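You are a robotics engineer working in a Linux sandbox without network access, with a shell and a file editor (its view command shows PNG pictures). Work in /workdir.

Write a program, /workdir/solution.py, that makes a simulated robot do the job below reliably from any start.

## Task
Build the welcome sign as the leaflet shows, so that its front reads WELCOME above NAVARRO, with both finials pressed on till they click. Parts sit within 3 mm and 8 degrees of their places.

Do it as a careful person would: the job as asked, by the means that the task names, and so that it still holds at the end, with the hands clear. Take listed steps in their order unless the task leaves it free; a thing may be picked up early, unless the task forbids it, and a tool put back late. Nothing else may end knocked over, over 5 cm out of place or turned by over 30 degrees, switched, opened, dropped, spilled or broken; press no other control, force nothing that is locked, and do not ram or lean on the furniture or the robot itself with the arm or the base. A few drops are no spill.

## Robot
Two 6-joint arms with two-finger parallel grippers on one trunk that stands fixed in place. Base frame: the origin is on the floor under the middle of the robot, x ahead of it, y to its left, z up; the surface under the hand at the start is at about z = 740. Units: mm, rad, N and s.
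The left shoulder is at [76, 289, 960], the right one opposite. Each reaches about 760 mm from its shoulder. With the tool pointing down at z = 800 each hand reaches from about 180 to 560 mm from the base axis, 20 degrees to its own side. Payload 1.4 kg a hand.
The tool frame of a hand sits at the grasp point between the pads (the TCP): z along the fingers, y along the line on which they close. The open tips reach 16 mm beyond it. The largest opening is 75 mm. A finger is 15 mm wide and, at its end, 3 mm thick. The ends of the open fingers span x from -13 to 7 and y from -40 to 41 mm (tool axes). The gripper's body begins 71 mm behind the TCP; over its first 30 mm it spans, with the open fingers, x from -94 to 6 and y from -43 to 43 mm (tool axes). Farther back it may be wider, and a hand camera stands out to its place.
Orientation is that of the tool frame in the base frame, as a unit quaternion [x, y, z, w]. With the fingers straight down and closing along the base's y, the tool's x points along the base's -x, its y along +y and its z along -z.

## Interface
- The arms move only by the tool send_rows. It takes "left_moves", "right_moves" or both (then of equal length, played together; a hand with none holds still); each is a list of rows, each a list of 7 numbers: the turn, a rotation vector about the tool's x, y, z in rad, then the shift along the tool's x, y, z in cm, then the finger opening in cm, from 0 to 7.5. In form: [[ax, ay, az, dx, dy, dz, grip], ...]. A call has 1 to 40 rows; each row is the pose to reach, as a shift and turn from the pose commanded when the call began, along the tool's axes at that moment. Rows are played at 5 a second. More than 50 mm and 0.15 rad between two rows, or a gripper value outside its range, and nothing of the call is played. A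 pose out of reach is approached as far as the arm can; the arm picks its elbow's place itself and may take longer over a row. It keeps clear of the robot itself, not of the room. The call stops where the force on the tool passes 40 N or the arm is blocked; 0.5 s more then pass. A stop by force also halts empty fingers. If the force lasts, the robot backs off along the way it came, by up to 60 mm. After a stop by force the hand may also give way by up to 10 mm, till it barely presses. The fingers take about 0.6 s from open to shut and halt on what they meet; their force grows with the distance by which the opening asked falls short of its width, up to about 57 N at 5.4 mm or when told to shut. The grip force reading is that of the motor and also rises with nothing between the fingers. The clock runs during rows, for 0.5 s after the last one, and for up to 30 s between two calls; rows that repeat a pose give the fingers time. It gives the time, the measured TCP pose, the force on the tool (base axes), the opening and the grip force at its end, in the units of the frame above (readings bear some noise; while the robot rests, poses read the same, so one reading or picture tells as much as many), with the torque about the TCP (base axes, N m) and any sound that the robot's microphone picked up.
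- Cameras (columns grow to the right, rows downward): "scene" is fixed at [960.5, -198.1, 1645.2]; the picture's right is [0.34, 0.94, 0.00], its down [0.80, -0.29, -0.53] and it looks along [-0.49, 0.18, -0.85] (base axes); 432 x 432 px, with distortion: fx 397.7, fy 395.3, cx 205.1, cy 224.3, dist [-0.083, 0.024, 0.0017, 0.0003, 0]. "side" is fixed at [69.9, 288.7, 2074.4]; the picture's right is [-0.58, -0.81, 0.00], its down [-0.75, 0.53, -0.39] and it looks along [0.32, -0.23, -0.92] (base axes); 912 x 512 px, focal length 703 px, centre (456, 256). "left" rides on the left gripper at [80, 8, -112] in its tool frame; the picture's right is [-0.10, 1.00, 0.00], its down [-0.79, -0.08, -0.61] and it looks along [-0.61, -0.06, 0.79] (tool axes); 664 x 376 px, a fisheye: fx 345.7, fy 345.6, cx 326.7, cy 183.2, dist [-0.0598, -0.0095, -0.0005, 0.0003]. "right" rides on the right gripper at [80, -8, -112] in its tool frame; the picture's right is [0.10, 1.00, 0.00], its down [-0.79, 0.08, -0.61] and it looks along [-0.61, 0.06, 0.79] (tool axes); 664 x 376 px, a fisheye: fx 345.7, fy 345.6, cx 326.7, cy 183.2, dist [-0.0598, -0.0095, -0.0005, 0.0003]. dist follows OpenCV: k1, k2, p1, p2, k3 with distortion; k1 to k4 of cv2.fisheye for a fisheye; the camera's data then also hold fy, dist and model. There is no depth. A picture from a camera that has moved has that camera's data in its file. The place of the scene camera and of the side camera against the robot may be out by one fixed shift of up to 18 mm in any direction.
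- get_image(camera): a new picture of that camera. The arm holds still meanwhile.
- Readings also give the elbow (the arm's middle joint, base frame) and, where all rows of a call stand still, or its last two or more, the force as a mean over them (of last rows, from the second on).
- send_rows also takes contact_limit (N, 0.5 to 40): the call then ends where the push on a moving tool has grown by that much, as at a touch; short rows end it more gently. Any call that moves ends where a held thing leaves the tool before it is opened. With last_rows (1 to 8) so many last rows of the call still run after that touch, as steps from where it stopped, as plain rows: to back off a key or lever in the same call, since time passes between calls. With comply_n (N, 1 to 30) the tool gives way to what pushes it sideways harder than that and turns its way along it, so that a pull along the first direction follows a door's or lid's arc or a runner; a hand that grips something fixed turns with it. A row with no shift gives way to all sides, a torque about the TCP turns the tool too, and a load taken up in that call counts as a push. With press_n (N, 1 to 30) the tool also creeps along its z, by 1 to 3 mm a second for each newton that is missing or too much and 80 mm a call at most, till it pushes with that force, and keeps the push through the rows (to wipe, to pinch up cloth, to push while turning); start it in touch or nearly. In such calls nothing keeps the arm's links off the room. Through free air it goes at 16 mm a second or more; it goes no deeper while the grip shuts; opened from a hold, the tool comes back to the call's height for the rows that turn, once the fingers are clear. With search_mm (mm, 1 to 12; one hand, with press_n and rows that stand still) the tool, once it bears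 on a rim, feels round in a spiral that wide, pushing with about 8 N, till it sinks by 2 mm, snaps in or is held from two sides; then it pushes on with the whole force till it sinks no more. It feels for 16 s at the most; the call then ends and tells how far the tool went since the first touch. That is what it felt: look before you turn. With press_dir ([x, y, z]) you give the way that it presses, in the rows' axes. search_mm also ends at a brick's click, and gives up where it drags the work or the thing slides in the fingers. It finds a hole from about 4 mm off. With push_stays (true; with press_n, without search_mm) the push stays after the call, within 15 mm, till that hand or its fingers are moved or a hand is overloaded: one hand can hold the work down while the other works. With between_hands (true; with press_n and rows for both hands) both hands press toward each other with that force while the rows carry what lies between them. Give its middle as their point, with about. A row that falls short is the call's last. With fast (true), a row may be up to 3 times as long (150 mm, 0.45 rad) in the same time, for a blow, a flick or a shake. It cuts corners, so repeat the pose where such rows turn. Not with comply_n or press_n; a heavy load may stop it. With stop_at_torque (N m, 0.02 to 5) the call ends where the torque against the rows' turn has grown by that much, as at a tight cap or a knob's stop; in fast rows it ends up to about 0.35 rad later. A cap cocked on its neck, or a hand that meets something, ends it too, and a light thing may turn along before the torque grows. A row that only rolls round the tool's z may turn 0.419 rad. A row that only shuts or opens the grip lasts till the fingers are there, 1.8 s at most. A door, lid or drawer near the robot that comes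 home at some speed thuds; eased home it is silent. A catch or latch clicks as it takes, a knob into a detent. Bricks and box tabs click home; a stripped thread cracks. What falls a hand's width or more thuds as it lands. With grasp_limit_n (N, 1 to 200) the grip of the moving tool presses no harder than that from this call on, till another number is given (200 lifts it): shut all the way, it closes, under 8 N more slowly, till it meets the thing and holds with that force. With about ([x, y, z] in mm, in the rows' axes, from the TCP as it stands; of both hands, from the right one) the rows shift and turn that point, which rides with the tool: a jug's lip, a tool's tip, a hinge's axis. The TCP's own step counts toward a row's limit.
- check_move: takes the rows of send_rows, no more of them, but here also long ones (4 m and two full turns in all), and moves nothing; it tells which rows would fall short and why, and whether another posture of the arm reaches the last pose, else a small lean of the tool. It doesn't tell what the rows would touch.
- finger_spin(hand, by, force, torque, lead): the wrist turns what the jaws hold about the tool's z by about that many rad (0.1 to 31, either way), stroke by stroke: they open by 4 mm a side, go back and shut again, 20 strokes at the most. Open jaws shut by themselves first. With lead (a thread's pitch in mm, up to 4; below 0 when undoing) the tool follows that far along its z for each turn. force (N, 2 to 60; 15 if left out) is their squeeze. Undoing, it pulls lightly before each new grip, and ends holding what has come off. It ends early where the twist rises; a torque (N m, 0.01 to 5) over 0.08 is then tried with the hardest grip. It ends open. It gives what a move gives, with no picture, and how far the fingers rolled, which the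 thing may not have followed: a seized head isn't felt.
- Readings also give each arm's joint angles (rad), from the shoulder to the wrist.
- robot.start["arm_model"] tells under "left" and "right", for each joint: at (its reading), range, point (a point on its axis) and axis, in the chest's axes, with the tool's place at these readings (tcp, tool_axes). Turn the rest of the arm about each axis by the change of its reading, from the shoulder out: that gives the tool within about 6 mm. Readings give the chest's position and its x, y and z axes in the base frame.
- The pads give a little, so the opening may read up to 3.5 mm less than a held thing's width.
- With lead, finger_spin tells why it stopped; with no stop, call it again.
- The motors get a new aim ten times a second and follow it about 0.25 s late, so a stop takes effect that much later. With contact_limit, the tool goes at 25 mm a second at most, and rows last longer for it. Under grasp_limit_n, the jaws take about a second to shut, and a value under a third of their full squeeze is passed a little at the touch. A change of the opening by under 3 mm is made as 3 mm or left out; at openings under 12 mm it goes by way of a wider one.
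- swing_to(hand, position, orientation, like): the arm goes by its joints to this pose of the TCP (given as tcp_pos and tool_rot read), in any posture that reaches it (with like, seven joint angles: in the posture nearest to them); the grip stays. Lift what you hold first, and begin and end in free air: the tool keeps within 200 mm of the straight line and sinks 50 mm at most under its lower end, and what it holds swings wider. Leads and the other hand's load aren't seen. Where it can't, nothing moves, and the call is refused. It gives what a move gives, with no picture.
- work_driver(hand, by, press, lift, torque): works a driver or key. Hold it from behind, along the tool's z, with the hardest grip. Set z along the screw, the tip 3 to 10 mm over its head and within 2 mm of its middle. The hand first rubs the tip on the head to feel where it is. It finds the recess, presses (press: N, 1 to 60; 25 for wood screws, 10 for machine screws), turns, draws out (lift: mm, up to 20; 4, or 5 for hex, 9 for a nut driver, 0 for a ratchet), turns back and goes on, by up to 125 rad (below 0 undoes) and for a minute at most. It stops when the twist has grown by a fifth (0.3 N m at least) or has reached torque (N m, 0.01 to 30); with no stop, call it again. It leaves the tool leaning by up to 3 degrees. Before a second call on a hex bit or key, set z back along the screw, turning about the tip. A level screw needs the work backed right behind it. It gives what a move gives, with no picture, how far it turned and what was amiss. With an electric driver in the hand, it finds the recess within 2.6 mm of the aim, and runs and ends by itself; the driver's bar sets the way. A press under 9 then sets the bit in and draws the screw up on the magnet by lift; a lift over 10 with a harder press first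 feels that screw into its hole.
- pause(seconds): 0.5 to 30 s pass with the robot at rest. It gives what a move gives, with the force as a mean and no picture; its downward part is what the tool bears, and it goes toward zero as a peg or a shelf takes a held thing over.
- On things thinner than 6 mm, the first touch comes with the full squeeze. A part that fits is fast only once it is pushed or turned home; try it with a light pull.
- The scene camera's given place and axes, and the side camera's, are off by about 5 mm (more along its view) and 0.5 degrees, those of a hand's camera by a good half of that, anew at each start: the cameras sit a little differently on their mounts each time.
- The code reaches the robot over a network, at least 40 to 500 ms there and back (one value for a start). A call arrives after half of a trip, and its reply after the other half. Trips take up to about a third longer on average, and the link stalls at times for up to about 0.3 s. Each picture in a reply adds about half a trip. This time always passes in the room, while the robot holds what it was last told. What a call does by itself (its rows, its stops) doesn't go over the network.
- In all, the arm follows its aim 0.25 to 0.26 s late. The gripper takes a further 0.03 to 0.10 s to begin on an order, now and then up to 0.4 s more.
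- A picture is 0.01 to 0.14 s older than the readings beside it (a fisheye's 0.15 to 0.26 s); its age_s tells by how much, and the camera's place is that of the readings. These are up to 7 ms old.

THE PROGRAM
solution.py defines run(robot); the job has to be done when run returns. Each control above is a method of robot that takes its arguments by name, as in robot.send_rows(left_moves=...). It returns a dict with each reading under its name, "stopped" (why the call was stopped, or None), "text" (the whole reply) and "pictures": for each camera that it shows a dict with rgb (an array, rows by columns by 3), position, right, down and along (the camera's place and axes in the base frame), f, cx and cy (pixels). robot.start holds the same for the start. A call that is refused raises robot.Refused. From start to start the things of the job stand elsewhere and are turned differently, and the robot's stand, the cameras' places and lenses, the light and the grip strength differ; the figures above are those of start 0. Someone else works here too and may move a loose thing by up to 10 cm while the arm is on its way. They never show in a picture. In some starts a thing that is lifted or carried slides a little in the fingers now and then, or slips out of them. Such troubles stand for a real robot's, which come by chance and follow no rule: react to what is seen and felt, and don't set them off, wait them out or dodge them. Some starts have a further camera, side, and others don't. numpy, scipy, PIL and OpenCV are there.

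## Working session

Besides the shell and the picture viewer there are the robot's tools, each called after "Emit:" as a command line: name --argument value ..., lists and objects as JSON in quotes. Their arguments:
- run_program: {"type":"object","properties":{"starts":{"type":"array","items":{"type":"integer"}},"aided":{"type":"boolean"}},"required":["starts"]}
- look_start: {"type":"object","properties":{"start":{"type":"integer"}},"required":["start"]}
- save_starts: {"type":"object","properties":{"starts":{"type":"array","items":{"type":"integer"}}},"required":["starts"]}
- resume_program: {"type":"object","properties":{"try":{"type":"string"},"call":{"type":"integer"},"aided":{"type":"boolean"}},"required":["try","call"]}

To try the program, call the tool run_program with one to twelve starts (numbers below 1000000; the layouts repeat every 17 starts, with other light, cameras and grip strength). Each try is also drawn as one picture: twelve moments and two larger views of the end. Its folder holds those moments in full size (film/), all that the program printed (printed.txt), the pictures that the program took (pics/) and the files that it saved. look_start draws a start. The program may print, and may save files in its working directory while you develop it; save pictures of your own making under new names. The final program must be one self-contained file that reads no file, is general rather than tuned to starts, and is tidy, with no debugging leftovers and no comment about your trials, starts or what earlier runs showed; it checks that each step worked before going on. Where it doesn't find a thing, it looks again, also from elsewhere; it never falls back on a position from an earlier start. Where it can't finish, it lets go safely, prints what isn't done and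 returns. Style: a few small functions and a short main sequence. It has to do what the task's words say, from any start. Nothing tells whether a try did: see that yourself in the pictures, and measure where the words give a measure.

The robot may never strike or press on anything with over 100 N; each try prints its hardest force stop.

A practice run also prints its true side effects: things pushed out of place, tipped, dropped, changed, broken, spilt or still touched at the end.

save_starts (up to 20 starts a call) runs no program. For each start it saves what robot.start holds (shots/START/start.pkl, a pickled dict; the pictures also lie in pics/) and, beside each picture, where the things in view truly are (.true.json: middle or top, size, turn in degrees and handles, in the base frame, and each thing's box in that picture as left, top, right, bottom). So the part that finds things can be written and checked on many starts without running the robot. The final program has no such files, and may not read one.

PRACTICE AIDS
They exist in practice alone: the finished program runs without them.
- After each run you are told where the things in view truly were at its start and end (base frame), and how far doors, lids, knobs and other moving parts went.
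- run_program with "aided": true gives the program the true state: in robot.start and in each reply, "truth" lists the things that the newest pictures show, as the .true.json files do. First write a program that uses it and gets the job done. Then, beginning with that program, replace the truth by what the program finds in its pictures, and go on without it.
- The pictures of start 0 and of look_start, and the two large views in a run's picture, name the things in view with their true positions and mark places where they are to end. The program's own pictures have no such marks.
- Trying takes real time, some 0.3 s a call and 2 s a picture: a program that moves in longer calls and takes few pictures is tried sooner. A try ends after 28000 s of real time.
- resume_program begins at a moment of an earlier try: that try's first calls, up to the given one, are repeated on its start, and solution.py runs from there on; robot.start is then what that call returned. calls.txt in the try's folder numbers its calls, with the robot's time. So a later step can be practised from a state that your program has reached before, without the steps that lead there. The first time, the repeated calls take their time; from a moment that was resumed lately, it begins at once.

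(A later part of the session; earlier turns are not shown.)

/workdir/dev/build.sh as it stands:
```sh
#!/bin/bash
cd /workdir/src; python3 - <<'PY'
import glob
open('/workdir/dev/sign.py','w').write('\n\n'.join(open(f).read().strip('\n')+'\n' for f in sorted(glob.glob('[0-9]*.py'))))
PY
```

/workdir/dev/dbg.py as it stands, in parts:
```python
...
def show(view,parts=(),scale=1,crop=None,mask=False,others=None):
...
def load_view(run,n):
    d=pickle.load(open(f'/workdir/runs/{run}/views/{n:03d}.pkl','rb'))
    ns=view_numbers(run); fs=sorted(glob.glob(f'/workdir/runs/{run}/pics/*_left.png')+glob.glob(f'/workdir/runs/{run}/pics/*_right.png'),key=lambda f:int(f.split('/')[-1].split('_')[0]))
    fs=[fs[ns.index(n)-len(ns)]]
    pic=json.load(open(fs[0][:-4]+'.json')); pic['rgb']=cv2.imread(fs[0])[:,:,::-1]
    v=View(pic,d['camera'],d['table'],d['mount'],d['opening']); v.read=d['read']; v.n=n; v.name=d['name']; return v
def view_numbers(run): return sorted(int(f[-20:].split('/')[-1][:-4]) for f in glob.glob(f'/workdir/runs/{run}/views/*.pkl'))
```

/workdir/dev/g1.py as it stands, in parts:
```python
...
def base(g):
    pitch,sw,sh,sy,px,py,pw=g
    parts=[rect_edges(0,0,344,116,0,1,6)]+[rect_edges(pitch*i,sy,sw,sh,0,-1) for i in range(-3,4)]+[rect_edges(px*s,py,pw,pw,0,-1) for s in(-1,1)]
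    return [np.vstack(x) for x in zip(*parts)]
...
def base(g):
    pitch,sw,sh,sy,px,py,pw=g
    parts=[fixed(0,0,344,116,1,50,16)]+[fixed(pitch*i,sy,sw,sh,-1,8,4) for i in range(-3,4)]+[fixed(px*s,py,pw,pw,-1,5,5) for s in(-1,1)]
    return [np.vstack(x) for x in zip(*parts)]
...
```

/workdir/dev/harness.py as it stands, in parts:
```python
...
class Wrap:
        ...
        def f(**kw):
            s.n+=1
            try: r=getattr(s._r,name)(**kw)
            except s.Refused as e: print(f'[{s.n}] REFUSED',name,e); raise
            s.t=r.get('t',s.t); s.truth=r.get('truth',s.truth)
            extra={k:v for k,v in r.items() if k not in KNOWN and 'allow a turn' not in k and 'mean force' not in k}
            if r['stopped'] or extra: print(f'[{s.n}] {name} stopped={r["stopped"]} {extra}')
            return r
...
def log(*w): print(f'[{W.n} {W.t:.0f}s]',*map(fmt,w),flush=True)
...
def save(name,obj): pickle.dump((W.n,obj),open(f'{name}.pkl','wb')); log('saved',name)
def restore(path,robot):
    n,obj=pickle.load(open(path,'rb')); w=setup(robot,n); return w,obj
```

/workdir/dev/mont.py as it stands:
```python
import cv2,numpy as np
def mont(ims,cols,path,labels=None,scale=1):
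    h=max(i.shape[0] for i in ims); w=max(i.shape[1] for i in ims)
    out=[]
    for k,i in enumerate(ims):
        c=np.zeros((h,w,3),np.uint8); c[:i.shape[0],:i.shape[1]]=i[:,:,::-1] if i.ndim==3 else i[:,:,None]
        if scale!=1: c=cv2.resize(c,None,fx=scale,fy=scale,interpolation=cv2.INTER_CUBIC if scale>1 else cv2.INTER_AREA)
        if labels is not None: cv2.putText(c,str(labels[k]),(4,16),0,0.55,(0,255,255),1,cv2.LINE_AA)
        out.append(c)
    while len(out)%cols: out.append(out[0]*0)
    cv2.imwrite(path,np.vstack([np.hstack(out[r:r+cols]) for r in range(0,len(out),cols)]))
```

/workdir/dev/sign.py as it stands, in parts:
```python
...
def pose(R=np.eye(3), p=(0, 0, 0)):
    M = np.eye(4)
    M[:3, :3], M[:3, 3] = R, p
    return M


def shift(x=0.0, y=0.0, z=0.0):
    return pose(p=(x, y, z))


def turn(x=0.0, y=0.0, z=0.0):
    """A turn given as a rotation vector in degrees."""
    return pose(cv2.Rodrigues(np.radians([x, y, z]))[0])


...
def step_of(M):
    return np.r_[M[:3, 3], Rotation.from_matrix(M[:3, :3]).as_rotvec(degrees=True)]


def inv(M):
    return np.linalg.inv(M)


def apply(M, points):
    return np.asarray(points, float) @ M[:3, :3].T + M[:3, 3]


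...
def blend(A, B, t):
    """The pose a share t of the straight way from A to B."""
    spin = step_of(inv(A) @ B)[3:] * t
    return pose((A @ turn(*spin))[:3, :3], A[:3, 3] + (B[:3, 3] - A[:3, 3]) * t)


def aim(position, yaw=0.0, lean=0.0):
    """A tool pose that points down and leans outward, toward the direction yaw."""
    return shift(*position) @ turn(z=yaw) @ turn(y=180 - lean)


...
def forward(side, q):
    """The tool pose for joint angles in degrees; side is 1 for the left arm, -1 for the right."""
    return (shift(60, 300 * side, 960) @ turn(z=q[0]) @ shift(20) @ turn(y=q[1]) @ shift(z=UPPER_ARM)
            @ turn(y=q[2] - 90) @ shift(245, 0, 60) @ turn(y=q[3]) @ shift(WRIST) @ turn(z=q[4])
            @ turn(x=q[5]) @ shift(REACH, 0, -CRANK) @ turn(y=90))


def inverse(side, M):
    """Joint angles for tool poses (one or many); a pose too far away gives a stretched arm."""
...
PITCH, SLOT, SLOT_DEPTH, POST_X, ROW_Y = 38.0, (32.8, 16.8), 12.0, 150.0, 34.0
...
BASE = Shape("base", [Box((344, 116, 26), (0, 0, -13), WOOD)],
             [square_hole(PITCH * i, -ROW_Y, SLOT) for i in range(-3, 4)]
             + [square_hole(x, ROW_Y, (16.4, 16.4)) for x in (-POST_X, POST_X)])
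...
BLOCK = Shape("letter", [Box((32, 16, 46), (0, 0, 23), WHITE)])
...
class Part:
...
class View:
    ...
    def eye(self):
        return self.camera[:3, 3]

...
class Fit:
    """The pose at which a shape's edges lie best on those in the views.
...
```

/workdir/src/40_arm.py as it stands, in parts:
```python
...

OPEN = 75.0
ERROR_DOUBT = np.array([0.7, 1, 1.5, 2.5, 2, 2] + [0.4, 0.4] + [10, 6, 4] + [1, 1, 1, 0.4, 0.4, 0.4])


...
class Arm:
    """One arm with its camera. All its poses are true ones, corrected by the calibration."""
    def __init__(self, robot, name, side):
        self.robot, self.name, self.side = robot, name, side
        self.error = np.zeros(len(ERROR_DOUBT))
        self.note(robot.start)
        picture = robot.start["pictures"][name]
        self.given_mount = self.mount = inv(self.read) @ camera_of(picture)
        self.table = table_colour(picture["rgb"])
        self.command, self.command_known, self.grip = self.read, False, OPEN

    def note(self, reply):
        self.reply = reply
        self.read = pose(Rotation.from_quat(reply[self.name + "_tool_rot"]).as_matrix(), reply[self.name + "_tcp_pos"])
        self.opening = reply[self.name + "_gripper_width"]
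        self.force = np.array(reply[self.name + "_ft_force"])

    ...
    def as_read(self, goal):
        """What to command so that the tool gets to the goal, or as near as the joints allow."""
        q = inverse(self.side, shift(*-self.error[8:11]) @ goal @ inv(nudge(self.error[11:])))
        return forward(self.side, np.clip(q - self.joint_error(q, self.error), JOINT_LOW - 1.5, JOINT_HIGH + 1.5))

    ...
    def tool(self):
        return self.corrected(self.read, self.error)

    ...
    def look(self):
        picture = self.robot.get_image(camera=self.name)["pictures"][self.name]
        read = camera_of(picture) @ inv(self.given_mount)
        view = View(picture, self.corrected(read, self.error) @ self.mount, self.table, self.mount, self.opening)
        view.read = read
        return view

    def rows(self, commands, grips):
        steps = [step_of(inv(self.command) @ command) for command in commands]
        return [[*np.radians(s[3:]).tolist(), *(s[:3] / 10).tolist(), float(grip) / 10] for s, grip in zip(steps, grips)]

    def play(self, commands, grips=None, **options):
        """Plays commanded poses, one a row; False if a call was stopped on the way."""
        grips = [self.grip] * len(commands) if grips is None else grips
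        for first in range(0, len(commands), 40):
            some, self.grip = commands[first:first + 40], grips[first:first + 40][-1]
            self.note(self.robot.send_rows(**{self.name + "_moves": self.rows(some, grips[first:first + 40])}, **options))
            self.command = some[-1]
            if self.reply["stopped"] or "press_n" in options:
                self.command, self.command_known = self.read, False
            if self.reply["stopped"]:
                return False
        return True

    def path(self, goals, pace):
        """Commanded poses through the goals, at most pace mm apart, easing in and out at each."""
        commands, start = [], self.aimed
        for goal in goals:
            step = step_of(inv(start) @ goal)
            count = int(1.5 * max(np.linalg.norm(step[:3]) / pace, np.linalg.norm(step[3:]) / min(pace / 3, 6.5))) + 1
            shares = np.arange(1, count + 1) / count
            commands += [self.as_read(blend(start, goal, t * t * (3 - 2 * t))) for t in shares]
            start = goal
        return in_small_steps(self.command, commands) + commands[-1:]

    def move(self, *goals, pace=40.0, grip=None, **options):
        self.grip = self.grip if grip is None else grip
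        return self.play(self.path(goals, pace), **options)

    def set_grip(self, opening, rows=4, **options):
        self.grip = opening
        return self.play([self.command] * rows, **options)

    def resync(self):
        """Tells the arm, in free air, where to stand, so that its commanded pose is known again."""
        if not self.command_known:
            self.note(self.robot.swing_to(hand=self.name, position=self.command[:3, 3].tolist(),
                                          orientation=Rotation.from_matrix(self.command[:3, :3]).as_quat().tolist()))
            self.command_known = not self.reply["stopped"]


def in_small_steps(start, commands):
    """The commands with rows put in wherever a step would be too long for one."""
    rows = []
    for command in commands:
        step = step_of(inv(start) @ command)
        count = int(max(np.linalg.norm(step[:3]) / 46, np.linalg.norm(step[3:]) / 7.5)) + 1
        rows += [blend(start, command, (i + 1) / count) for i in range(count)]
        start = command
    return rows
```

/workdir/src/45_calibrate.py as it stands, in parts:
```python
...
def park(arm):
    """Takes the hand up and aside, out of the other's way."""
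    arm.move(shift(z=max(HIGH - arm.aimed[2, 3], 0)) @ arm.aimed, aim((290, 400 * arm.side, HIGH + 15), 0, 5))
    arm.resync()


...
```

Emit:
resume_program --try "007_start11" --call 84

```text
start 11: the program ran to its end; ended at 188 s after 51 calls; force stops 0; side effects: none; picture: runs/008_start11/film.png
truly, at the start (base frame, mm): sign base middle [474.0, -74.0, 753.0], turned -89.0 degrees; sign post middle [690.0, 257.0, 808.0], turned -101.0 degrees; sign post middle [676.0, 188.0, 808.0], turned -101.0 degrees; letter rail middle [331.0, -89.0, 751.0], turned -100.0 degrees; letter block middle [527.0, -355.0, 763.0], turned -67.0 degrees; letter block middle [347.0, 294.0, 763.0], turned -63.0 degrees; letter block middle [389.0, -457.0, 763.0], turned -109.0 degrees; letter block middle [396.0, 262.0, 763.0], turned -113.0 degrees; letter block middle [581.0, -193.0, 763.0], turned -110.0 degrees; letter block middle [571.0, 160.0, 763.0], turned -93.0 degrees; letter block middle [294.0, -297.0, 763.0], turned -68.0 degrees; letter block middle [475.0, 355.0, 763.0], turned -79.0 degrees; letter block middle [416.0, -403.0, 763.0], turned -119.0 degrees; letter block middle [353.0, 235.0, 763.0], turned -98.0 degrees; letter block middle [396.0, 133.0, 763.0], turned -117.0 degrees; letter block middle [430.0, -337.0, 763.0], turned -56.0 degrees
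truly, at the end (base frame, mm): sign base middle [466.0, -74.0, 753.0], turned -88.0 degrees; sign post middle [677.0, 216.0, 808.0], turned -88.0 degrees; sign post middle [679.0, 146.0, 808.0], turned -90.0 degrees; letter rail middle [331.0, -89.0, 751.0], turned -100.0 degrees; letter block middle [527.0, -355.0, 763.0], turned -67.0 degrees; letter block middle [347.0, 294.0, 763.0], turned -63.0 degrees; letter block middle [389.0, -457.0, 763.0], turned -109.0 degrees; letter block middle [396.0, 262.0, 763.0], turned -113.0 degrees; letter block middle [581.0, -193.0, 763.0], turned -110.0 degrees; letter block middle [571.0, 160.0, 763.0], turned -93.0 degrees; letter block middle [294.0, -297.0, 763.0], turned -68.0 degrees; letter block middle [475.0, 355.0, 763.0], turned -79.0 degrees; letter block middle [416.0, -403.0, 763.0], turned -119.0 degrees; letter block middle [353.0, 235.0, 763.0], turned -98.0 degrees; letter block middle [396.0, 133.0, 763.0], turned -117.0 degrees; letter block middle [430.0, -337.0, 763.0], turned -56.0 degrees
[84 0s] 61.79
[86 125s] 51.80
[88 127s] 57.32
[91 133s] 53.56
[92] send_rows stopped=None {'right hand out of reach, approached as far as the arm can': "row 11 (row 11: the arm can't take that pose from this posture; short by 14.0 mm and 0.017 rad)"}
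[93 136s] 63.57
[95 138s] 70.68
[101 149s] 10 [529.89 440.85 766.88] [0.9 0.6 0.3]
[102 150s] 16 [529.58 441.15 762.18] [-0.3 -0.7  0.4]
[103 151s] 20 [529.37 441.25 758.3 ] [-0.1 -0.7  1.2]
[104 152s] 24 [529.17 441.66 757.79] [-4.8 -1.5  4.4]
[105 153s] 28 [529.47 440.85 757.89] [-1.9 -0.5  4.2]
[106 154s] 34 [529.37 440.55 757.69] [-4.9 -1.3  7.2]
[107 155s] 40 [529.27 441.05 757.39] [-4.6 -1.2  9.9]
[108 156s] 48 [529.47 440.95 756.89] [-7.6 -3.2 13.8]
[109 158s] 40 [529.47 440.75 757.29] [-3.9 -1.6  9.4]
[110 158s] 28 [529.57 440.65 757.98] [-2.5 -0.4  4. ]
[111 160s] 16 [529.37 441.06 758.48] [ 1.2 -0.8 -0.5]
[112 161s] 0 [525.92 439.78 770.97] [ 1.1  0.  -0.4]
[114] send_rows stopped=None {'left hand out of reach, approached as far as the arm can': "row 15 (row 15: the arm can't take that pose from this posture; short by 10.0 mm and 0.0 rad)"}
[115 166s] [470.5 -72.4 765.7]/-89.5/0.0 0.00 63
[116 168s]   err [ -85.34  -91.13 -107.49] [-0.31 -0.29  0.21]
[117 170s]   err [-2.14  0.73 -0.19] [-0.1   0.06  0.44]
[118 171s]   end [ 0.47 -0.98  4.16]
[119 171s] [469.5 -73.7 767.6]/-89.5/0.0 0.81 446
[120 173s]   err [ -86.97  -89.93 -106.17] [-0.13  0.14 -0.15]
[121 175s]   err [-1.85 -0.67 -5.98] [0.27 0.35 0.24]
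[122 176s]   end [-1.33 -0.16 -5.39]
[124 178s] 42.30 [ 1.8 -2.3  4.6]
[126 180s] 5 [432.4 -74.3 780.8]/-179.7/153.2 [ 2.1 -2.3  3. ]
[127 180s] [559.1  16.7 884.5]/-89.6/0.1 0.04 27
[128 181s] 10 [431.6 -74.7 780.8]/-179.6/152.6 [0.1 2.2 2. ]
[129 181s] [558.2  16.3 884.8]/-89.5/0.0 0.00 35
[130 182s] 20 [430.2 -74.9 781.2]/-179.4/151.0 [ 8.5 -5.4  1.9]
[131 182s] [556.8  16.  885.2]/-89.5/0.0 0.00 37
[132 184s] 30 [424.4 -75.3 780.8]/-178.2/150.1 [ 6.  -1.6  1.4]
[133 184s] [551.   15.7 884.8]/-89.5/0.0 0.00 40
```

```bash
cd /workdir/dev; cat > t7.py <<'E'
from dbg import *
run='008_start11'
ns=view_numbers(run); print(ns)
vs=[load_view(run,n) for n in ns]
mont([show(v) for v in vs[:6]+vs[7:10]],3,'/workdir/tmp/a.png',[v.n for v in vs[:6]+vs[7:10]],.75)
E
python3 t7.py
```

```text
[86, 88, 90, 93, 95, 97, 115, 119, 123, 125, 127, 129, 131, 133]
```

View /workdir/tmp/a.png

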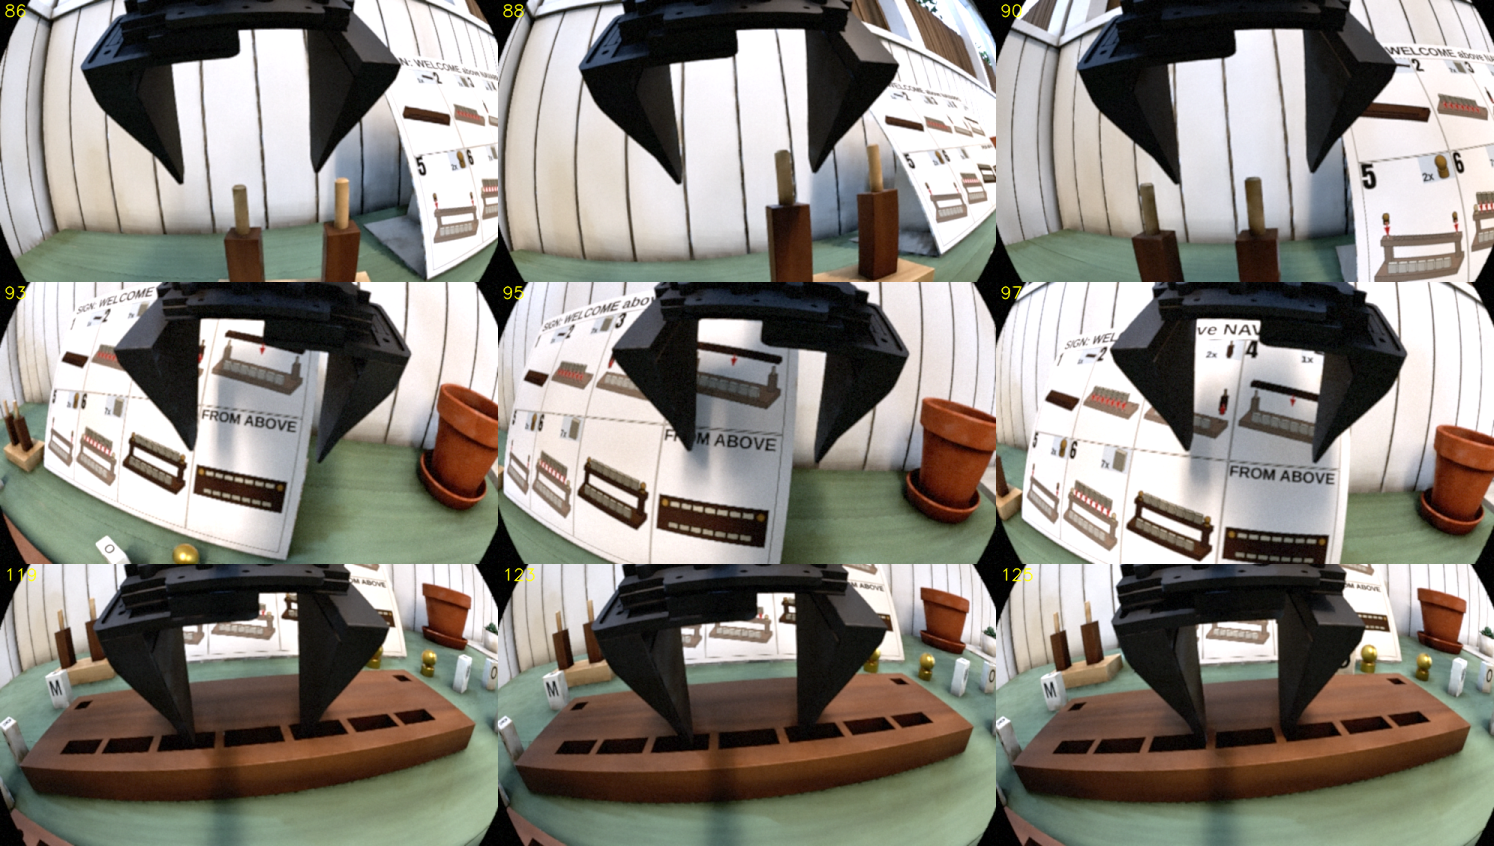

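```bash
cd /workdir; python3 - <<'E'
s=open('src/40_arm.py').read()
a=s.index("    def play(self"); b=s.index("def in_small_steps")
s=s[:a]+'''    def play(self, commands, grips=None, **options):
        """Plays commanded poses, one a row; False if a call was stopped on the way."""
        grips = [self.grip] * len(commands) if grips is None else grips
        for first in range(0, len(commands), 40):
            some, self.grip = commands[first:first + 40], grips[first:first + 40][-1]
            self.note(self.robot.send_rows(**{self.name + "_moves": self.rows(some, grips[first:first + 40])}, **options))
            self.command = self.read if self.reply["stopped"] or "press_n" in options else some[-1]
            if self.reply["stopped"]:
                return False
        return True

    def path(self, goals, pace):
        """Commanded poses through the goals, at most pace mm apart, easing in and out at each."""
        commands, start = [], self.aimed
        for goal in goals:
            step = step_of(inv(start) @ goal)
            count = int(1.5 * max(np.linalg.norm(step[:3]) / pace, np.linalg.norm(step[3:]) / min(pace / 3, 6.5))) + 1
            shares = np.arange(1, count + 1) / count
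            commands += [self.as_read(blend(start, goal, t * t * (3 - 2 * t))) for t in shares]
            start = goal
        return in_small_steps(self.command, commands) + commands[-1:]

    def move(self, *goals, pace=40.0, grip=None, **options):
        """Moves through free air. The next move is reckoned from where the tool has really got to."""
        self.grip = self.grip if grip is None else grip
        done = self.play(self.path(goals, pace), **options)
        self.command = self.read
        return done

    def set_grip(self, opening, rows=4, **options):
        self.grip = opening
        return self.play([self.command] * rows, **options)


'''+s[b:]
s=s.replace("self.command, self.command_known, self.grip = self.read, False, OPEN","self.command, self.grip = self.read, OPEN")
open('src/40_arm.py','w').write(s)
s=open('src/45_calibrate.py').read()
s=s.replace("    arm.resync()\n","")
open('src/45_calibrate.py','w').write(s)
E
dev/build.sh; cat > solution.py <<'E'
import sys; sys.path.insert(0,'/workdir/dev')
from harness import *
def grip_at(where,lean,roll=90): return where@turn(z=roll)@turn(y=180-lean)@shift(z=-9)
def settle(a,goal,n=3):
    for i in range(n):
        a.move(goal,pace=15); d=goal[:3,3]-a.tool[:3,3]; log('  err',d,step_of(goal@inv(a.tool))[3:])
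        if np.abs(d).max()<0.7: break
def sync(a,g):
    c=a.as_read(g); a.note(a.robot.swing_to(hand=a.name,position=c[:3,3].tolist(),orientation=Rotation.from_matrix(c[:3,:3]).as_quat().tolist())); a.command=c
def run(robot):
    w,(arms,base)=restore('/workdir/runs/007_start11/surv.pkl',robot)
    for a in arms: a.robot=w; a.command=a.read
    L,R=arms
    for p,yaw,lean in (((600,230,885),0,40),((600,300,860),-15,45),((610,170,890),12,35)):
        g=aim(p,yaw,lean); L.move(shift(z=30)@g,g); L.look()
    L.move(aim((420,400,930),0,20))
    for p,yaw,lean in (((590,-310,835),8,15),((590,-330,825),-10,28),((590,-250,830),0,25)):
        g=aim(p,yaw,lean); R.move(shift(z=60)@g,g); R.look()
    R.move(shift(z=80)@R.aimed); park(R)
    D=[]
    for lean in (25,-20,0):
        g=aim((420,440,775),0,lean); L.move(shift(z=60)@g,grip=0); sync(L,shift(z=30)@g)
        for d in ((0,0,0),(0,0,-20),(0,0,-30),(0,0,-45),(8,0,-45),(0,8,-45),(-8,0,-45),(0,-8,-45),(0,0,-30),(0,0,30)):
            L.play(L.path([shift(*d)@g],10)+[L.as_read(shift(*d)@g)]*3); D.append((L.command,dict(L.reply)))
            if d==(0,0,-30): log(lean,L.tool,L.force)
    # dither test
    g=aim((420,440,830),0,25); sync(L,g); rng=np.random.default_rng(0)
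    for i in range(8):
        c=L.as_read(shift(*rng.normal(size=3)*6)@g@turn(*rng.normal(size=3)*2)); L.play(in_small_steps(L.command,[c])+[c]*3); D.append((L.command,dict(L.reply)))
        q=inverse(1,c); e0=inverse(1,L.read)-q
        amp=np.array([.5,.7,.7,1.2,1.2,1.2])
        L.play([forward(1,q+amp*(-1)**(k//2)*(1-k/14)) for k in range(14)]+[c]*2); log(e0,inverse(1,L.read)-q)
    save('stiff',D)
    L.move(shift(z=100)@L.tool,grip=48)
    V=Part(BLOCK,shift(470.4,357,738)@turn(z=-79)); G=grip_at(shift(z=39),25)
    L.move(shift(z=100)@V.pose@G,shift(z=35)@V.pose@G); v=L.look(); f=Fit([v],BLOCK,V.pose,(4,4,2,.5,.5,4)); log(f.pose,f.share,f.count); V.pose=f.pose
    settle(L,shift(z=22)@V.pose@G); v=L.look(); f=Fit([v],BLOCK,V.pose,(2,2,2,.5,.5,2)); log(f.pose,f.share,f.count); V.pose=f.pose
    settle(L,V.pose@G); L.look(); L.set_grip(0); log(L.opening,L.force,L.reply['left_finger_force'])
    L.move(shift(z=70)@L.tool); v=L.look(); f=Fit([v],BLOCK,v.tool@inv(G),(2,2,2,2,2,2)); held=inv(v.tool)@f.pose; log(step_of(G@held),f.share,f.count)
    slot=shift(-PITCH*3,-ROW_Y,0)
    L.move(shift(z=70)@base@slot@inv(held),shift(z=15)@base@slot@inv(held))
    for h in (6,4):
        v=L.look(); f=Fit([v],BLOCK,v.tool@held,(1,1,1,1,1,1)); held=inv(v.tool)@f.pose; g=Fit([v],BASE,base,(3,3,2,.5,.5,1),[Part(BLOCK,f.pose)]); base=g.pose
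        log(step_of(inv(base@slot)@f.pose),f.share,g.share,base)
        settle(L,shift(z=h)@base@slot@inv(held))
    save('over',(arms,base,held))
    L.look()
    down=(L.tool[:3,:3].T@[0,0,-1]).tolist()
    L.play([L.command]*3,press_n=8,search_mm=4,press_dir=down); log(L.tool,L.force,L.reply['text'][-400:])
    v=L.look(); f=Fit([v],BLOCK,v.tool@held,(1,1,1,1,1,1)); g=Fit([v],BASE,base,(3,3,2,.5,.5,1),[Part(BLOCK,f.pose)]); log(step_of(inv(g.pose@slot)@f.pose),f.share,g.share)
    L.set_grip(42); L.move(shift(z=40)@L.tool); L.look()
E
```

```text
(no output)
```

Emit:
resume_program --try "007_start11" --call 84

```text
start 11: the program ran to its end; ended at 313 s after 97 calls; force stops 0; side effects: none; picture: runs/009_start11/film.png
truly, at the start (base frame, mm): sign base middle [474.0, -74.0, 753.0], turned -89.0 degrees; sign post middle [690.0, 257.0, 808.0], turned -101.0 degrees; sign post middle [676.0, 188.0, 808.0], turned -101.0 degrees; letter rail middle [331.0, -89.0, 751.0], turned -100.0 degrees; letter block middle [527.0, -355.0, 763.0], turned -67.0 degrees; letter block middle [347.0, 294.0, 763.0], turned -63.0 degrees; letter block middle [389.0, -457.0, 763.0], turned -109.0 degrees; letter block middle [396.0, 262.0, 763.0], turned -113.0 degrees; letter block middle [581.0, -193.0, 763.0], turned -110.0 degrees; letter block middle [571.0, 160.0, 763.0], turned -93.0 degrees; letter block middle [294.0, -297.0, 763.0], turned -68.0 degrees; letter block middle [475.0, 355.0, 763.0], turned -79.0 degrees; letter block middle [416.0, -403.0, 763.0], turned -119.0 degrees; letter block middle [353.0, 235.0, 763.0], turned -98.0 degrees; letter block middle [396.0, 133.0, 763.0], turned -117.0 degrees; letter block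 middle [430.0, -337.0, 763.0], turned -56.0 degrees
truly, at the end (base frame, mm): sign base middle [474.0, -74.0, 753.0], turned -89.0 degrees; sign post middle [690.0, 257.0, 808.0], turned -101.0 degrees; sign post middle [676.0, 188.0, 808.0], turned -101.0 degrees; letter rail middle [331.0, -89.0, 751.0], turned -100.0 degrees; letter block middle [527.0, -355.0, 763.0], turned -67.0 degrees; letter block middle [347.0, 294.0, 763.0], turned -63.0 degrees; letter block middle [389.0, -457.0, 763.0], turned -109.0 degrees; letter block middle [396.0, 262.0, 763.0], turned -113.0 degrees; letter block middle [581.0, -193.0, 763.0], turned -110.0 degrees; letter block middle [571.0, 160.0, 763.0], turned -93.0 degrees; letter block middle [294.0, -297.0, 763.0], turned -68.0 degrees; letter block middle [439.0, 39.0, 777.0], turned -89.0 degrees; letter block middle [416.0, -403.0, 763.0], turned -119.0 degrees; letter block middle [353.0, 235.0, 763.0], turned -98.0 degrees; letter block middle [396.0, 133.0, 763.0], turned -117.0 degrees; letter block middle [430.0, -337.0, 763.0], turned -56.0 degrees
180.0/179.5 [-3.  -0.6  4.9]
[134 218s] 0 [420.8 440.8 756.4]/180.0/179.1 [-2.  -1.4  5.7]
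[138 228s] [-0.05  0.35 -0.24  0.02  0.06 -0.02] [-0.15  0.06  0.08 -0.07  0.18  0.01]
[140 233s] [ 0.04 -0.04 -0.16  0.24 -0.22  0.16] [ 0.    0.09 -0.04  0.15 -0.02  0.17]
[142 238s] [-0.08  0.22  0.09 -0.03  0.06 -0.2 ] [-0.04 -0.05  0.2  -0.18  0.15 -0.05]
[144 243s] [-0.17 -0.2   0.    0.15  0.31 -0.25] [-0.11  0.    0.19  0.04  0.01 -0.09]
[146 249s] [ 0.04  0.08  0.2  -0.08  0.04 -0.05] [-0.15  0.2  -0.06  0.18  0.08  0.13]
[148 254s] [-0.16  0.18  0.42 -0.81  0.03 -0.1 ] [-0.03  0.05  0.15 -0.01  0.01  0.07]
[150 259s] [-0.09  0.52 -0.24  0.12  0.21 -0.16] [-0.12  0.13  0.02 -0.    0.22 -0.11]
[152 265s] [ 0.29 -0.38  0.26 -0.19 -0.4   0.34] [-0.06  0.21 -0.2   0.18  0.2   0.  ]
[152 265s] saved stiff
[155 268s] [470.8 358.6 737.2]/-79.9/0.5 0.94 70
[156 270s]   err [ 0.68 -0.67  1.01] [-0.16  0.16 -0.25]
[157 271s]   err [ 1.35 -0.07  1.47] [-0.19 -0.43  0.09]
[158 272s]   err [-0.14 -0.38  0.84] [ 0.02 -0.05  0.02]
[159 272s] [471.3 358.4 737.5]/-79.7/0.8 0.93 70
[160 274s]   err [-0.63  0.01 -2.19] [-0.12  0.08  0.18]
[161 275s]   err [1.16 1.1  1.04] [ 0.2  -0.14 -0.09]
[162 276s]   err [1.07 0.2  1.13] [ 0.12 -0.15 -0.23]
[164 278s] 31.10 [-1.  -0.3 -0.2] 58.20
[166 280s] [-0.3   0.25  2.02 -0.58  0.68  0.06] 0.75 48
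[168 284s] [ 1.7   1.97 22.71  0.59 -0.36 -0.24] 0.75 0.92 [469.1 -72.3 765.8]/-89.5/0.1
[169 286s]   err [ 0.59 -0.38  0.84] [-0.04 -0.01  0.18]
[170 287s]   err [-0.21 -0.79  1.74] [-0.04 -0.01  0.18]
[171 288s]   err [-0.12  0.03  0.36] [-0.04 -0.13 -0.29]
[172 288s] [ 0.14 -0.47  5.77 -0.04  0.03  0.13] 0.75 0.88 [469.5 -72.  766. ]/-89.4/0.1
[173 289s]   err [ 0.91  0.11 -0.34] [-0.21 -0.24 -0.15]
[174 290s]   err [-1.94 -0.03 -0.35] [0.06 0.57 0.14]
[175 291s]   err [ 1.12 -0.5   0.74] [-0.29 -0.12  0.19]
[175 291s] saved over
[177] send_rows stopped=None {'the left tool went since the first touch': [-0.1, -0.4, 0.0]}
[177 310s] [430.4  41.6 797.5]/-179.2/152.7 [-1.5  1.2 10.6] -0.01, -0.01]
right_gripper_width: 75.0
right_finger_force: 0.2
right_joint angles: [-0.368, -0.009, 0.0, 1.932, 1.082, 1.562, -0.386]
right_elbow: [76.0, -306.0, 1223.9]
left joints allow a turn about the tool's z of: [2.793, -1.396]
the left tool went since the first touch: [-0.1, -0.4, 0.0]
chest position: [-0.1, 0.0, 960.1]
chest axes: [[1.0, 0.0, 0.0002], [0.0, 1.0, 0.0], [-0.0002, 0.0, 1.0]]
[178 310s] [  0.5    1.57 -12.4    1.39   0.07  -0.02] 0.42 0.83
```

```bash
cd /workdir/dev; grep -n "\]/" ../runs/009_start11/printed.txt | head -6; cat > t7.py <<'E'
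from dbg import *
run='009_start11'
ns=view_numbers(run); print(ns)
vs=[load_view(run,n) for n in ns]
ims=[show(v,scale=2,crop=(apply(v.tool,[0,0,25]),440,400)) for v in vs[7:]]
mont(ims,4,'/workdir/tmp/a.png',[v.n for v in vs[7:]],.85)
n,D=pickle.load(open(f'../runs/{run}/stiff.pkl','rb'))
def jac(side,q):
    M=forward(side,q); J=[]
    for i in range(6):
        N=forward(side,q+np.eye(6)[i]*.01); J.append(np.r_[(N[:3,3]-M[:3,3])/1000/np.radians(.01),step_of(N@inv(M))[3:]/.01])
    return np.array(J).T
E=[];T=[]
for c,r in D:
    M=pose(Rotation.from_quat(r['left_tool_rot']).as_matrix(),r['left_tcp_pos']); q=inverse(1,M)
    E.append(inverse(1,c)-q); T.append(-jac(1,q).T@np.r_[r['left_ft_force'],r['left_wrist_torque']])
E=np.array(E);T=np.array(T)
for j in range(6):
    k=np.polyfit(np.radians(E[:,j]),T[:,j],1); print(j,k,np.std(T[:,j]-np.polyval(k,np.radians(E[:,j]))),E[:,j].min(),E[:,j].max())
print(np.c_[E,T][:10]); print([r['left_ft_force'] for c,r in D[:10]])
E
python3 t7.py
```

```text
1:[104 157s] 25 [421.2 440.8 757.4]/179.8/154.8 [-2.8 -0.6  8.7]
2:[110 169s] 25 [421.1 440.7 757.3]/-179.8/154.4 [-5.3 -2.5  8. ]
3:[116 182s] -20 [420.7 440.1 758.9]/180.0/160.1 [0.7 0.1 4.9]
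4:[122 194s] -20 [420.3 441.  758.8]/180.0/159.6 [ 0.4 -0.6  4.7]
5:[128 206s] 0 [420.9 440.6 756.4]/180.0/179.5 [-3.  -0.6  4.9]
6:[134 218s] 0 [420.8 440.8 756.4]/180.0/179.1 [-2.  -1.4  5.7]
[86, 88, 90, 93, 95, 97, 155, 159, 163, 166, 168, 172, 176, 178, 181]
0 [72.45  0.07] 0.19394442831028447 -0.7032346735053636 0.7284131960500559
1 [75.79 -0.09] 0.5842068480437703 -0.5243447510163186 4.737117522612181
2 [51.09  0.2 ] 0.465451450069215 -1.0847629825686624 2.226276044627653
3 [10.01 -0.11] 0.38422370334247363 -6.143969385038426 0.812478154535345
4 [12.43  0.01] 0.11097922701710941 -1.1515115834553349 1.3247134840910046
5 [8.23 0.03] 0.03331983302393563 -0.6677894718765138 1.285604058791229
[[-0.08  0.24  0.41 -0.61  0.14 -0.12 -0.08  0.6   0.46  0.13  0.01  0.  ]
 [-0.01  0.29  0.41 -0.67  0.13 -0.16  0.2   0.27  0.04 -0.07  0.13  0.01]
 [-0.15  1.89  0.58 -2.4   0.33 -0.27 -0.11  2.61  0.69 -0.29  0.01 -0.02]
 [-0.04  4.36  0.72 -4.99  0.27 -0.05  0.    5.45  0.03 -1.48  0.15  0.07]
 [-0.44  4.74  0.23 -6.14  0.32  0.15 -0.3   5.91  0.54 -1.41  0.08  0.09]
 [ 0.14  4.29  0.98 -5.92  1.23  1.29  0.03  5.94  1.26 -0.91  0.29  0.24]
 [-0.22  3.87  1.37 -4.02  1.32  0.79 -0.19  6.06  1.93 -0.29  0.25  0.09]
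 [-0.7   4.35  0.66 -4.29 -0.31 -0.06 -0.8   5.8   0.8  -1.   -0.15  0.  ]
 [ 0.03  2.17 -0.15 -1.34 -0.22  0.33  0.14  1.82 -0.65 -0.93  0.05  0.11]
 [ 0.04 -0.46  0.02  0.06 -0.09  0.04 -0.06 -0.37 -0.19 -0.   -0.06 -0.02]]
[[0.2, 0.3, 1.5], [-0.2, -0.5, 1.0], [-2.8, -0.6, 8.7], [-10.2, -3.6, 20.4], [-9.5, -2.6, 21.3], [-6.8, -2.9, 20.2], [-5.5, -1.5, 19.4], [-9.2, -1.1, 20.4], [-5.3, -2.5, 8.0], [0.1, 0.2, -1.1]]
```

View /workdir/tmp/a.png

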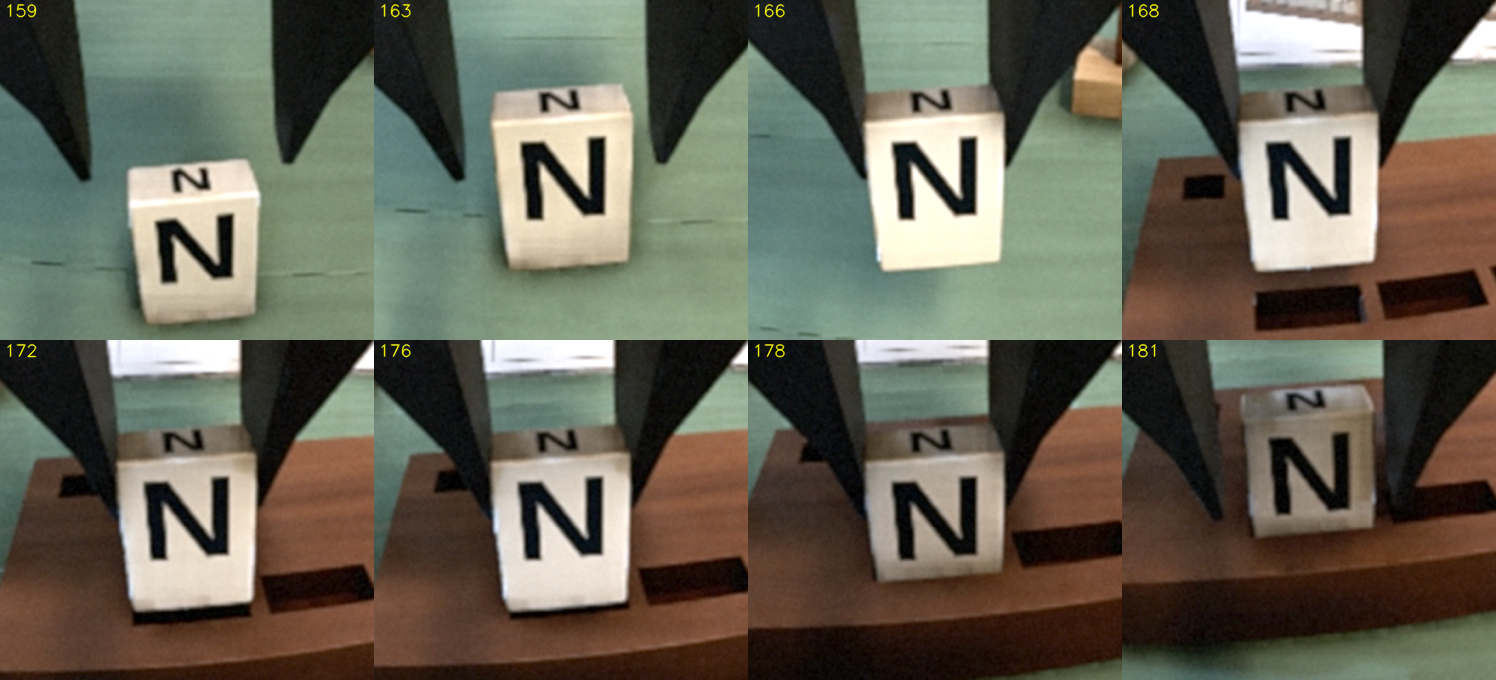

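```bash
cd /workdir
python3 - <<'E'
s=open('src/40_arm.py').read()
s=s.replace('''    def set_grip(self''','''    def straining(self, goal, force, torque=(0, 0, 0)):
        """What to command so that the soft arm stands at the goal and pushes with this force (N) and torque (N m)."""
        q = inverse(self.side, self.as_read(goal))
        here = forward(self.side, q)
        turned = [forward(self.side, q + np.degrees(1e-4) * joint) for joint in np.eye(6)]
        lever = [np.r_[(M - here)[:3, 3] / 1000, np.radians(step_of(M @ inv(here))[3:])] for M in turned]
        return forward(self.side, q + np.degrees(np.array(lever) @ np.r_[force, torque] / 1e-4 / STIFFNESS))

    def shaken(self, command, count=12):
        """Rows that shake the joints ever less about a command, which frees them of their friction."""
        q = inverse(self.side, command)
        return [forward(self.side, q + STICTION * (-1) ** (i // 2) * (1 - i / count)) for i in range(count + 1)] + [command]

    def set_grip(self''')
s=s.replace("OPEN = 75.0\n","OPEN = 75.0\nSTIFFNESS, STICTION = np.array([80, 80, 80, 10, 10, 10]), np.array([0.4, 0.55, -0.55, 1, 1, 1])\n")
open('src/40_arm.py','w').write(s)
E
dev/build.sh; cat > solution.py <<'E'
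import sys; sys.path.insert(0,'/workdir/dev')
from harness import *
def sync(a,g):
    c=a.as_read(g); a.note(a.robot.swing_to(hand=a.name,position=c[:3,3].tolist(),orientation=Rotation.from_matrix(c[:3,:3]).as_quat().tolist())); a.command=c
def run(robot):
    w,(arms,base,held)=restore('/workdir/runs/009_start11/over.pkl',robot)
    for a in arms: a.robot=w
    L,R=arms; slot=shift(-PITCH*3,-ROW_Y,0); rng=np.random.default_rng(1); t=time.time()
    sync(L,shift(z=5)@base@slot@inv(held))
    for i in range(22):
        d=rng.uniform(-2.2,2.2,2)
        g=base@slot@shift(*d,1.5)@inv(held)
        L.play([L.as_read(shift(z=6)@g)]*4+[L.as_read(g)]*3)
        L.play([L.straining(g,[0,0,-f]) for f in (1,2,3,4,5,6,6,6,6)])
        v=L.look(); f=Fit([v],BLOCK,v.tool@held,(.5,.5,.5,1,1,1),[Part(BASE,base)]); b=Fit([v],BASE,base,(2,2,2,.5,.5,1),[Part(BLOCK,f.pose)]); base=b.pose
        log(d,step_of(inv(base@slot)@f.pose),f.share,b.share,L.force)
        L.play([L.as_read(shift(z=z)@g) for z in (0,4,8,12,12,12)])
    log(time.time()-t)
E
```

```text
(no output)
```

Emit:
resume_program --try "009_start11" --call 175

```text
start 11: the program ran to its end; ended at 438 s after 89 calls; force stops 0; side effects: sign tile8 is still touched; picture: runs/010_start11/film.png
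truly, at the start (base frame, mm): sign base middle [474.0, -74.0, 753.0], turned -89.0 degrees; sign post middle [690.0, 257.0, 808.0], turned -101.0 degrees; sign post middle [676.0, 188.0, 808.0], turned -101.0 degrees; letter rail middle [331.0, -89.0, 751.0], turned -100.0 degrees; letter block middle [527.0, -355.0, 763.0], turned -67.0 degrees; letter block middle [347.0, 294.0, 763.0], turned -63.0 degrees; letter block middle [389.0, -457.0, 763.0], turned -109.0 degrees; letter block middle [396.0, 262.0, 763.0], turned -113.0 degrees; letter block middle [581.0, -193.0, 763.0], turned -110.0 degrees; letter block middle [571.0, 160.0, 763.0], turned -93.0 degrees; letter block middle [294.0, -297.0, 763.0], turned -68.0 degrees; letter block middle [475.0, 355.0, 763.0], turned -79.0 degrees; letter block middle [416.0, -403.0, 763.0], turned -119.0 degrees; letter block middle [353.0, 235.0, 763.0], turned -98.0 degrees; letter block middle [396.0, 133.0, 763.0], turned -117.0 degrees; letter block middle [430.0, -337.0, 763.0], turned -56.0 degrees
truly, at the end (base frame, mm): sign base middle [474.0, -74.0, 753.0], turned -89.0 degrees; sign post middle [690.0, 257.0, 808.0], turned -101.0 degrees; sign post middle [676.0, 188.0, 808.0], turned -101.0 degrees; letter rail middle [331.0, -89.0, 751.0], turned -100.0 degrees; letter block middle [527.0, -355.0, 763.0], turned -67.0 degrees; letter block middle [347.0, 294.0, 763.0], turned -63.0 degrees; letter block middle [389.0, -457.0, 763.0], turned -109.0 degrees; letter block middle [396.0, 262.0, 763.0], turned -113.0 degrees; letter block middle [581.0, -193.0, 763.0], turned -110.0 degrees; letter block middle [571.0, 160.0, 763.0], turned -93.0 degrees; letter block middle [294.0, -297.0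, 763.0], turned -68.0 degrees; letter block middle [435.0, 41.0, 797.0], turned -89.0 degrees; letter block middle [416.0, -403.0, 763.0], turned -119.0 degrees; letter block middle [353.0, 235.0, 763.0], turned -98.0 degrees; letter block middle [396.0, 133.0, 763.0], turned -117.0 degrees; letter block middle [430.0, -337.0, 763.0], turned -56.0 degrees
[179 296s] [0.05 1.98] [-0.71 -1.12 -0.59 -1.11  0.31 -0.04] 0.71 0.87 [-1.   1.6  3.6]
[183 303s] [-1.57  1.97] [-2.93 -2.05 -0.49 -0.97  0.45 -0.26] 0.71 0.87 [-0.8  0.9  5.6]
[187 310s] [-0.83 -0.34] [-3.49 -2.75 -0.47 -0.81  0.63 -0.02] 0.74 0.86 [-1.4  1.2  5.9]
[191 316s] [ 1.44 -0.4 ] [-1.23 -2.75 -0.42 -0.51  0.34  0.05] 0.77 0.86 [ 1.5 -1.7  6.7]
[195 323s] [ 0.22 -2.08] [-2.6  -5.26 -0.42 -0.92  0.57 -0.11] 0.79 0.86 [-1.   0.6  6. ]
[199 330s] [1.12 0.17] [-0.27 -2.77 -0.56 -0.83  0.19 -0.12] 0.82 0.84 [-1.9  0.6  4.9]
[203 336s] [-0.75  1.27] [-2.14 -2.76 -0.32 -0.65  0.23 -0.2 ] 0.75 0.86 [-1.1  0.   5.1]
[207 343s] [-0.87 -0.2 ] [-3.73 -2.96 -0.47 -0.77  0.5  -0.05] 0.79 0.87 [-0.4 -0.1  4.7]
[211 349s] [-1.61 -0.43] [-4.09 -3.3  -0.31 -0.5   0.25 -0.09] 0.79 0.87 [ 0.7 -1.7  5.7]
[215 356s] [-1.3  -1.05] [-4.1  -3.89 -0.51 -0.99  0.57 -0.  ] 0.79 0.88 [-0.7  1.2  4.5]
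[219 363s] [ 1.1  -0.97] [-1.3  -2.87 -0.46 -0.37  0.3   0.04] 0.76 0.85 [-0.3 -0.3  4.8]
[223 369s] [-0.07  2.12] [-0.3  -2.44 -0.58 -1.05  0.11 -0.2 ] 0.76 0.87 [ 0.8 -1.3  5.3]
[227 376s] [2.03 0.99] [-1.12 -1.54 -0.65 -0.94  0.4  -0.01] 0.74 0.84 [ 1.6 -1.7  4.8]
[231 382s] [ 0.18 -0.98] [-2.66 -3.93 -0.6  -0.89  0.48 -0.05] 0.74 0.88 [0.5 0.4 6.2]
[235 389s] [-1.49  2.07] [-1.82 -2.17 -0.57 -0.99  0.06 -0.2 ] 0.79 0.86 [-0.2 -1.6  6. ]
[239 396s] [ 0.07 -1.69] [-4.22 -4.55 -0.53 -1.08  0.81  0.24] 0.69 0.86 [-0.4  0.   5.3]
[243 402s] [0.54 1.22] [-1.42 -2.7  -0.66 -1.04  0.28 -0.14] 0.82 0.86 [ 1.6 -0.7  5.8]
[247 409s] [0.5  1.84] [-1.82 -2.26 -0.64 -1.16  0.26 -0.07] 0.87 0.86 [-1.8  0.7  5. ]
[251 416s] [-2.03  0.13] [-2.68 -2.71 -0.31 -0.47 -0.07  0.04] 0.83 0.87 [-1.  -0.4  5.4]
[255 422s] [-0.18 -1.93] [-2.95 -4.12 -0.53 -0.87  0.31  0.08] 0.84 0.86 [-0.8 -0.5  5. ]
[259 429s] [0.62 1.55] [-0.63 -2.77 -0.66 -1.15  0.26 -0.1 ] 0.79 0.87 [ 1.5 -1.3  5.2]
[263 435s] [ 0.41 -1.06] [-1.85 -4.09 -0.53 -0.88  0.05 -0.11] 0.76 0.87 [ 1.2 -0.4  6. ]
[264 438s] 163.96
```

```bash
cd /workdir; cat > solution.py <<'E'
import sys; sys.path.insert(0,'/workdir/dev')
from harness import *
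def settle(a,goal,n=3):
    for i in range(n):
        a.move(goal,pace=15); d=goal[:3,3]-a.tool[:3,3]
        if np.abs(d).max()<0.9: break
def run(robot):
    w,(arms,base,held)=restore('/workdir/runs/009_start11/over.pkl',robot)
    for a in arms: a.robot=w
    L,R=arms; slot=shift(-PITCH*3,-ROW_Y,0); rng=np.random.default_rng(1); t=time.time()
    def see(tag):
        nonlocal base,held
        v=L.look(); f=Fit([v],BLOCK,v.tool@held,(.5,.5,.5,1,1,1),[Part(BASE,base)]); b=Fit([v],BASE,base,(2,2,2,.5,.5,1),[Part(BLOCK,f.pose)]); base=b.pose
        log(tag,step_of(inv(base@slot)@f.pose),base[:2,3],f.share,L.force)
    for i in range(14):
        d=rng.uniform(-1.5,1.5,2); e=rng.uniform(-1,1)
        if i<6:
            settle(L,base@slot@shift(*d,2.5)@turn(z=e)@inv(held)); see('pre')
            L.play([L.command]*2,press_n=6,search_mm=4,press_dir=(L.tool[:3,:3].T@[0,0,-1]).tolist()); see('SEARCH')
        else:
            corner=shift(16,-8,0)
            def at(dx,dy,dz,k): return base@slot@corner@shift(dx,dy,dz)@turn(x=9*k,y=4.5*k,z=e)@inv(corner)@inv(held)
            settle(L,at(-3+d[0],3+d[1],2,1)); see('pre')
            c0=L.command@inv(L.as_read(L.tool)); push=base[:3,:3]@[3,-3,0]; down=np.array([0,0,-3.])
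            rows=[L.straining(at(-3+d[0],3+d[1],-2,1),down*k) for k in (.3,.6,1,1)]
            rows+=[L.straining(at(d[0]-3*(1-k),d[1]+3*(1-k),-2.5,1),down+push*k) for k in (.25,.5,.75,1,1)]
            rows+=[L.straining(at(d[0],d[1],-2.5,k),down+push) for k in np.linspace(1,-.2,8)]
            rows+=[L.straining(at(d[0],d[1],-2.5-9*k,0),down*(1+k)+push*(1-k)) for k in (.2,.4,.6,.8,1,1)]
            L.play(rows); see('SLIDE')
        L.play([L.as_read(shift(z=z)@L.tool) for z in (0,5,10,15,20,20)]); L.command=L.read
    log(time.time()-t)
E
```

```text
(no output)
```

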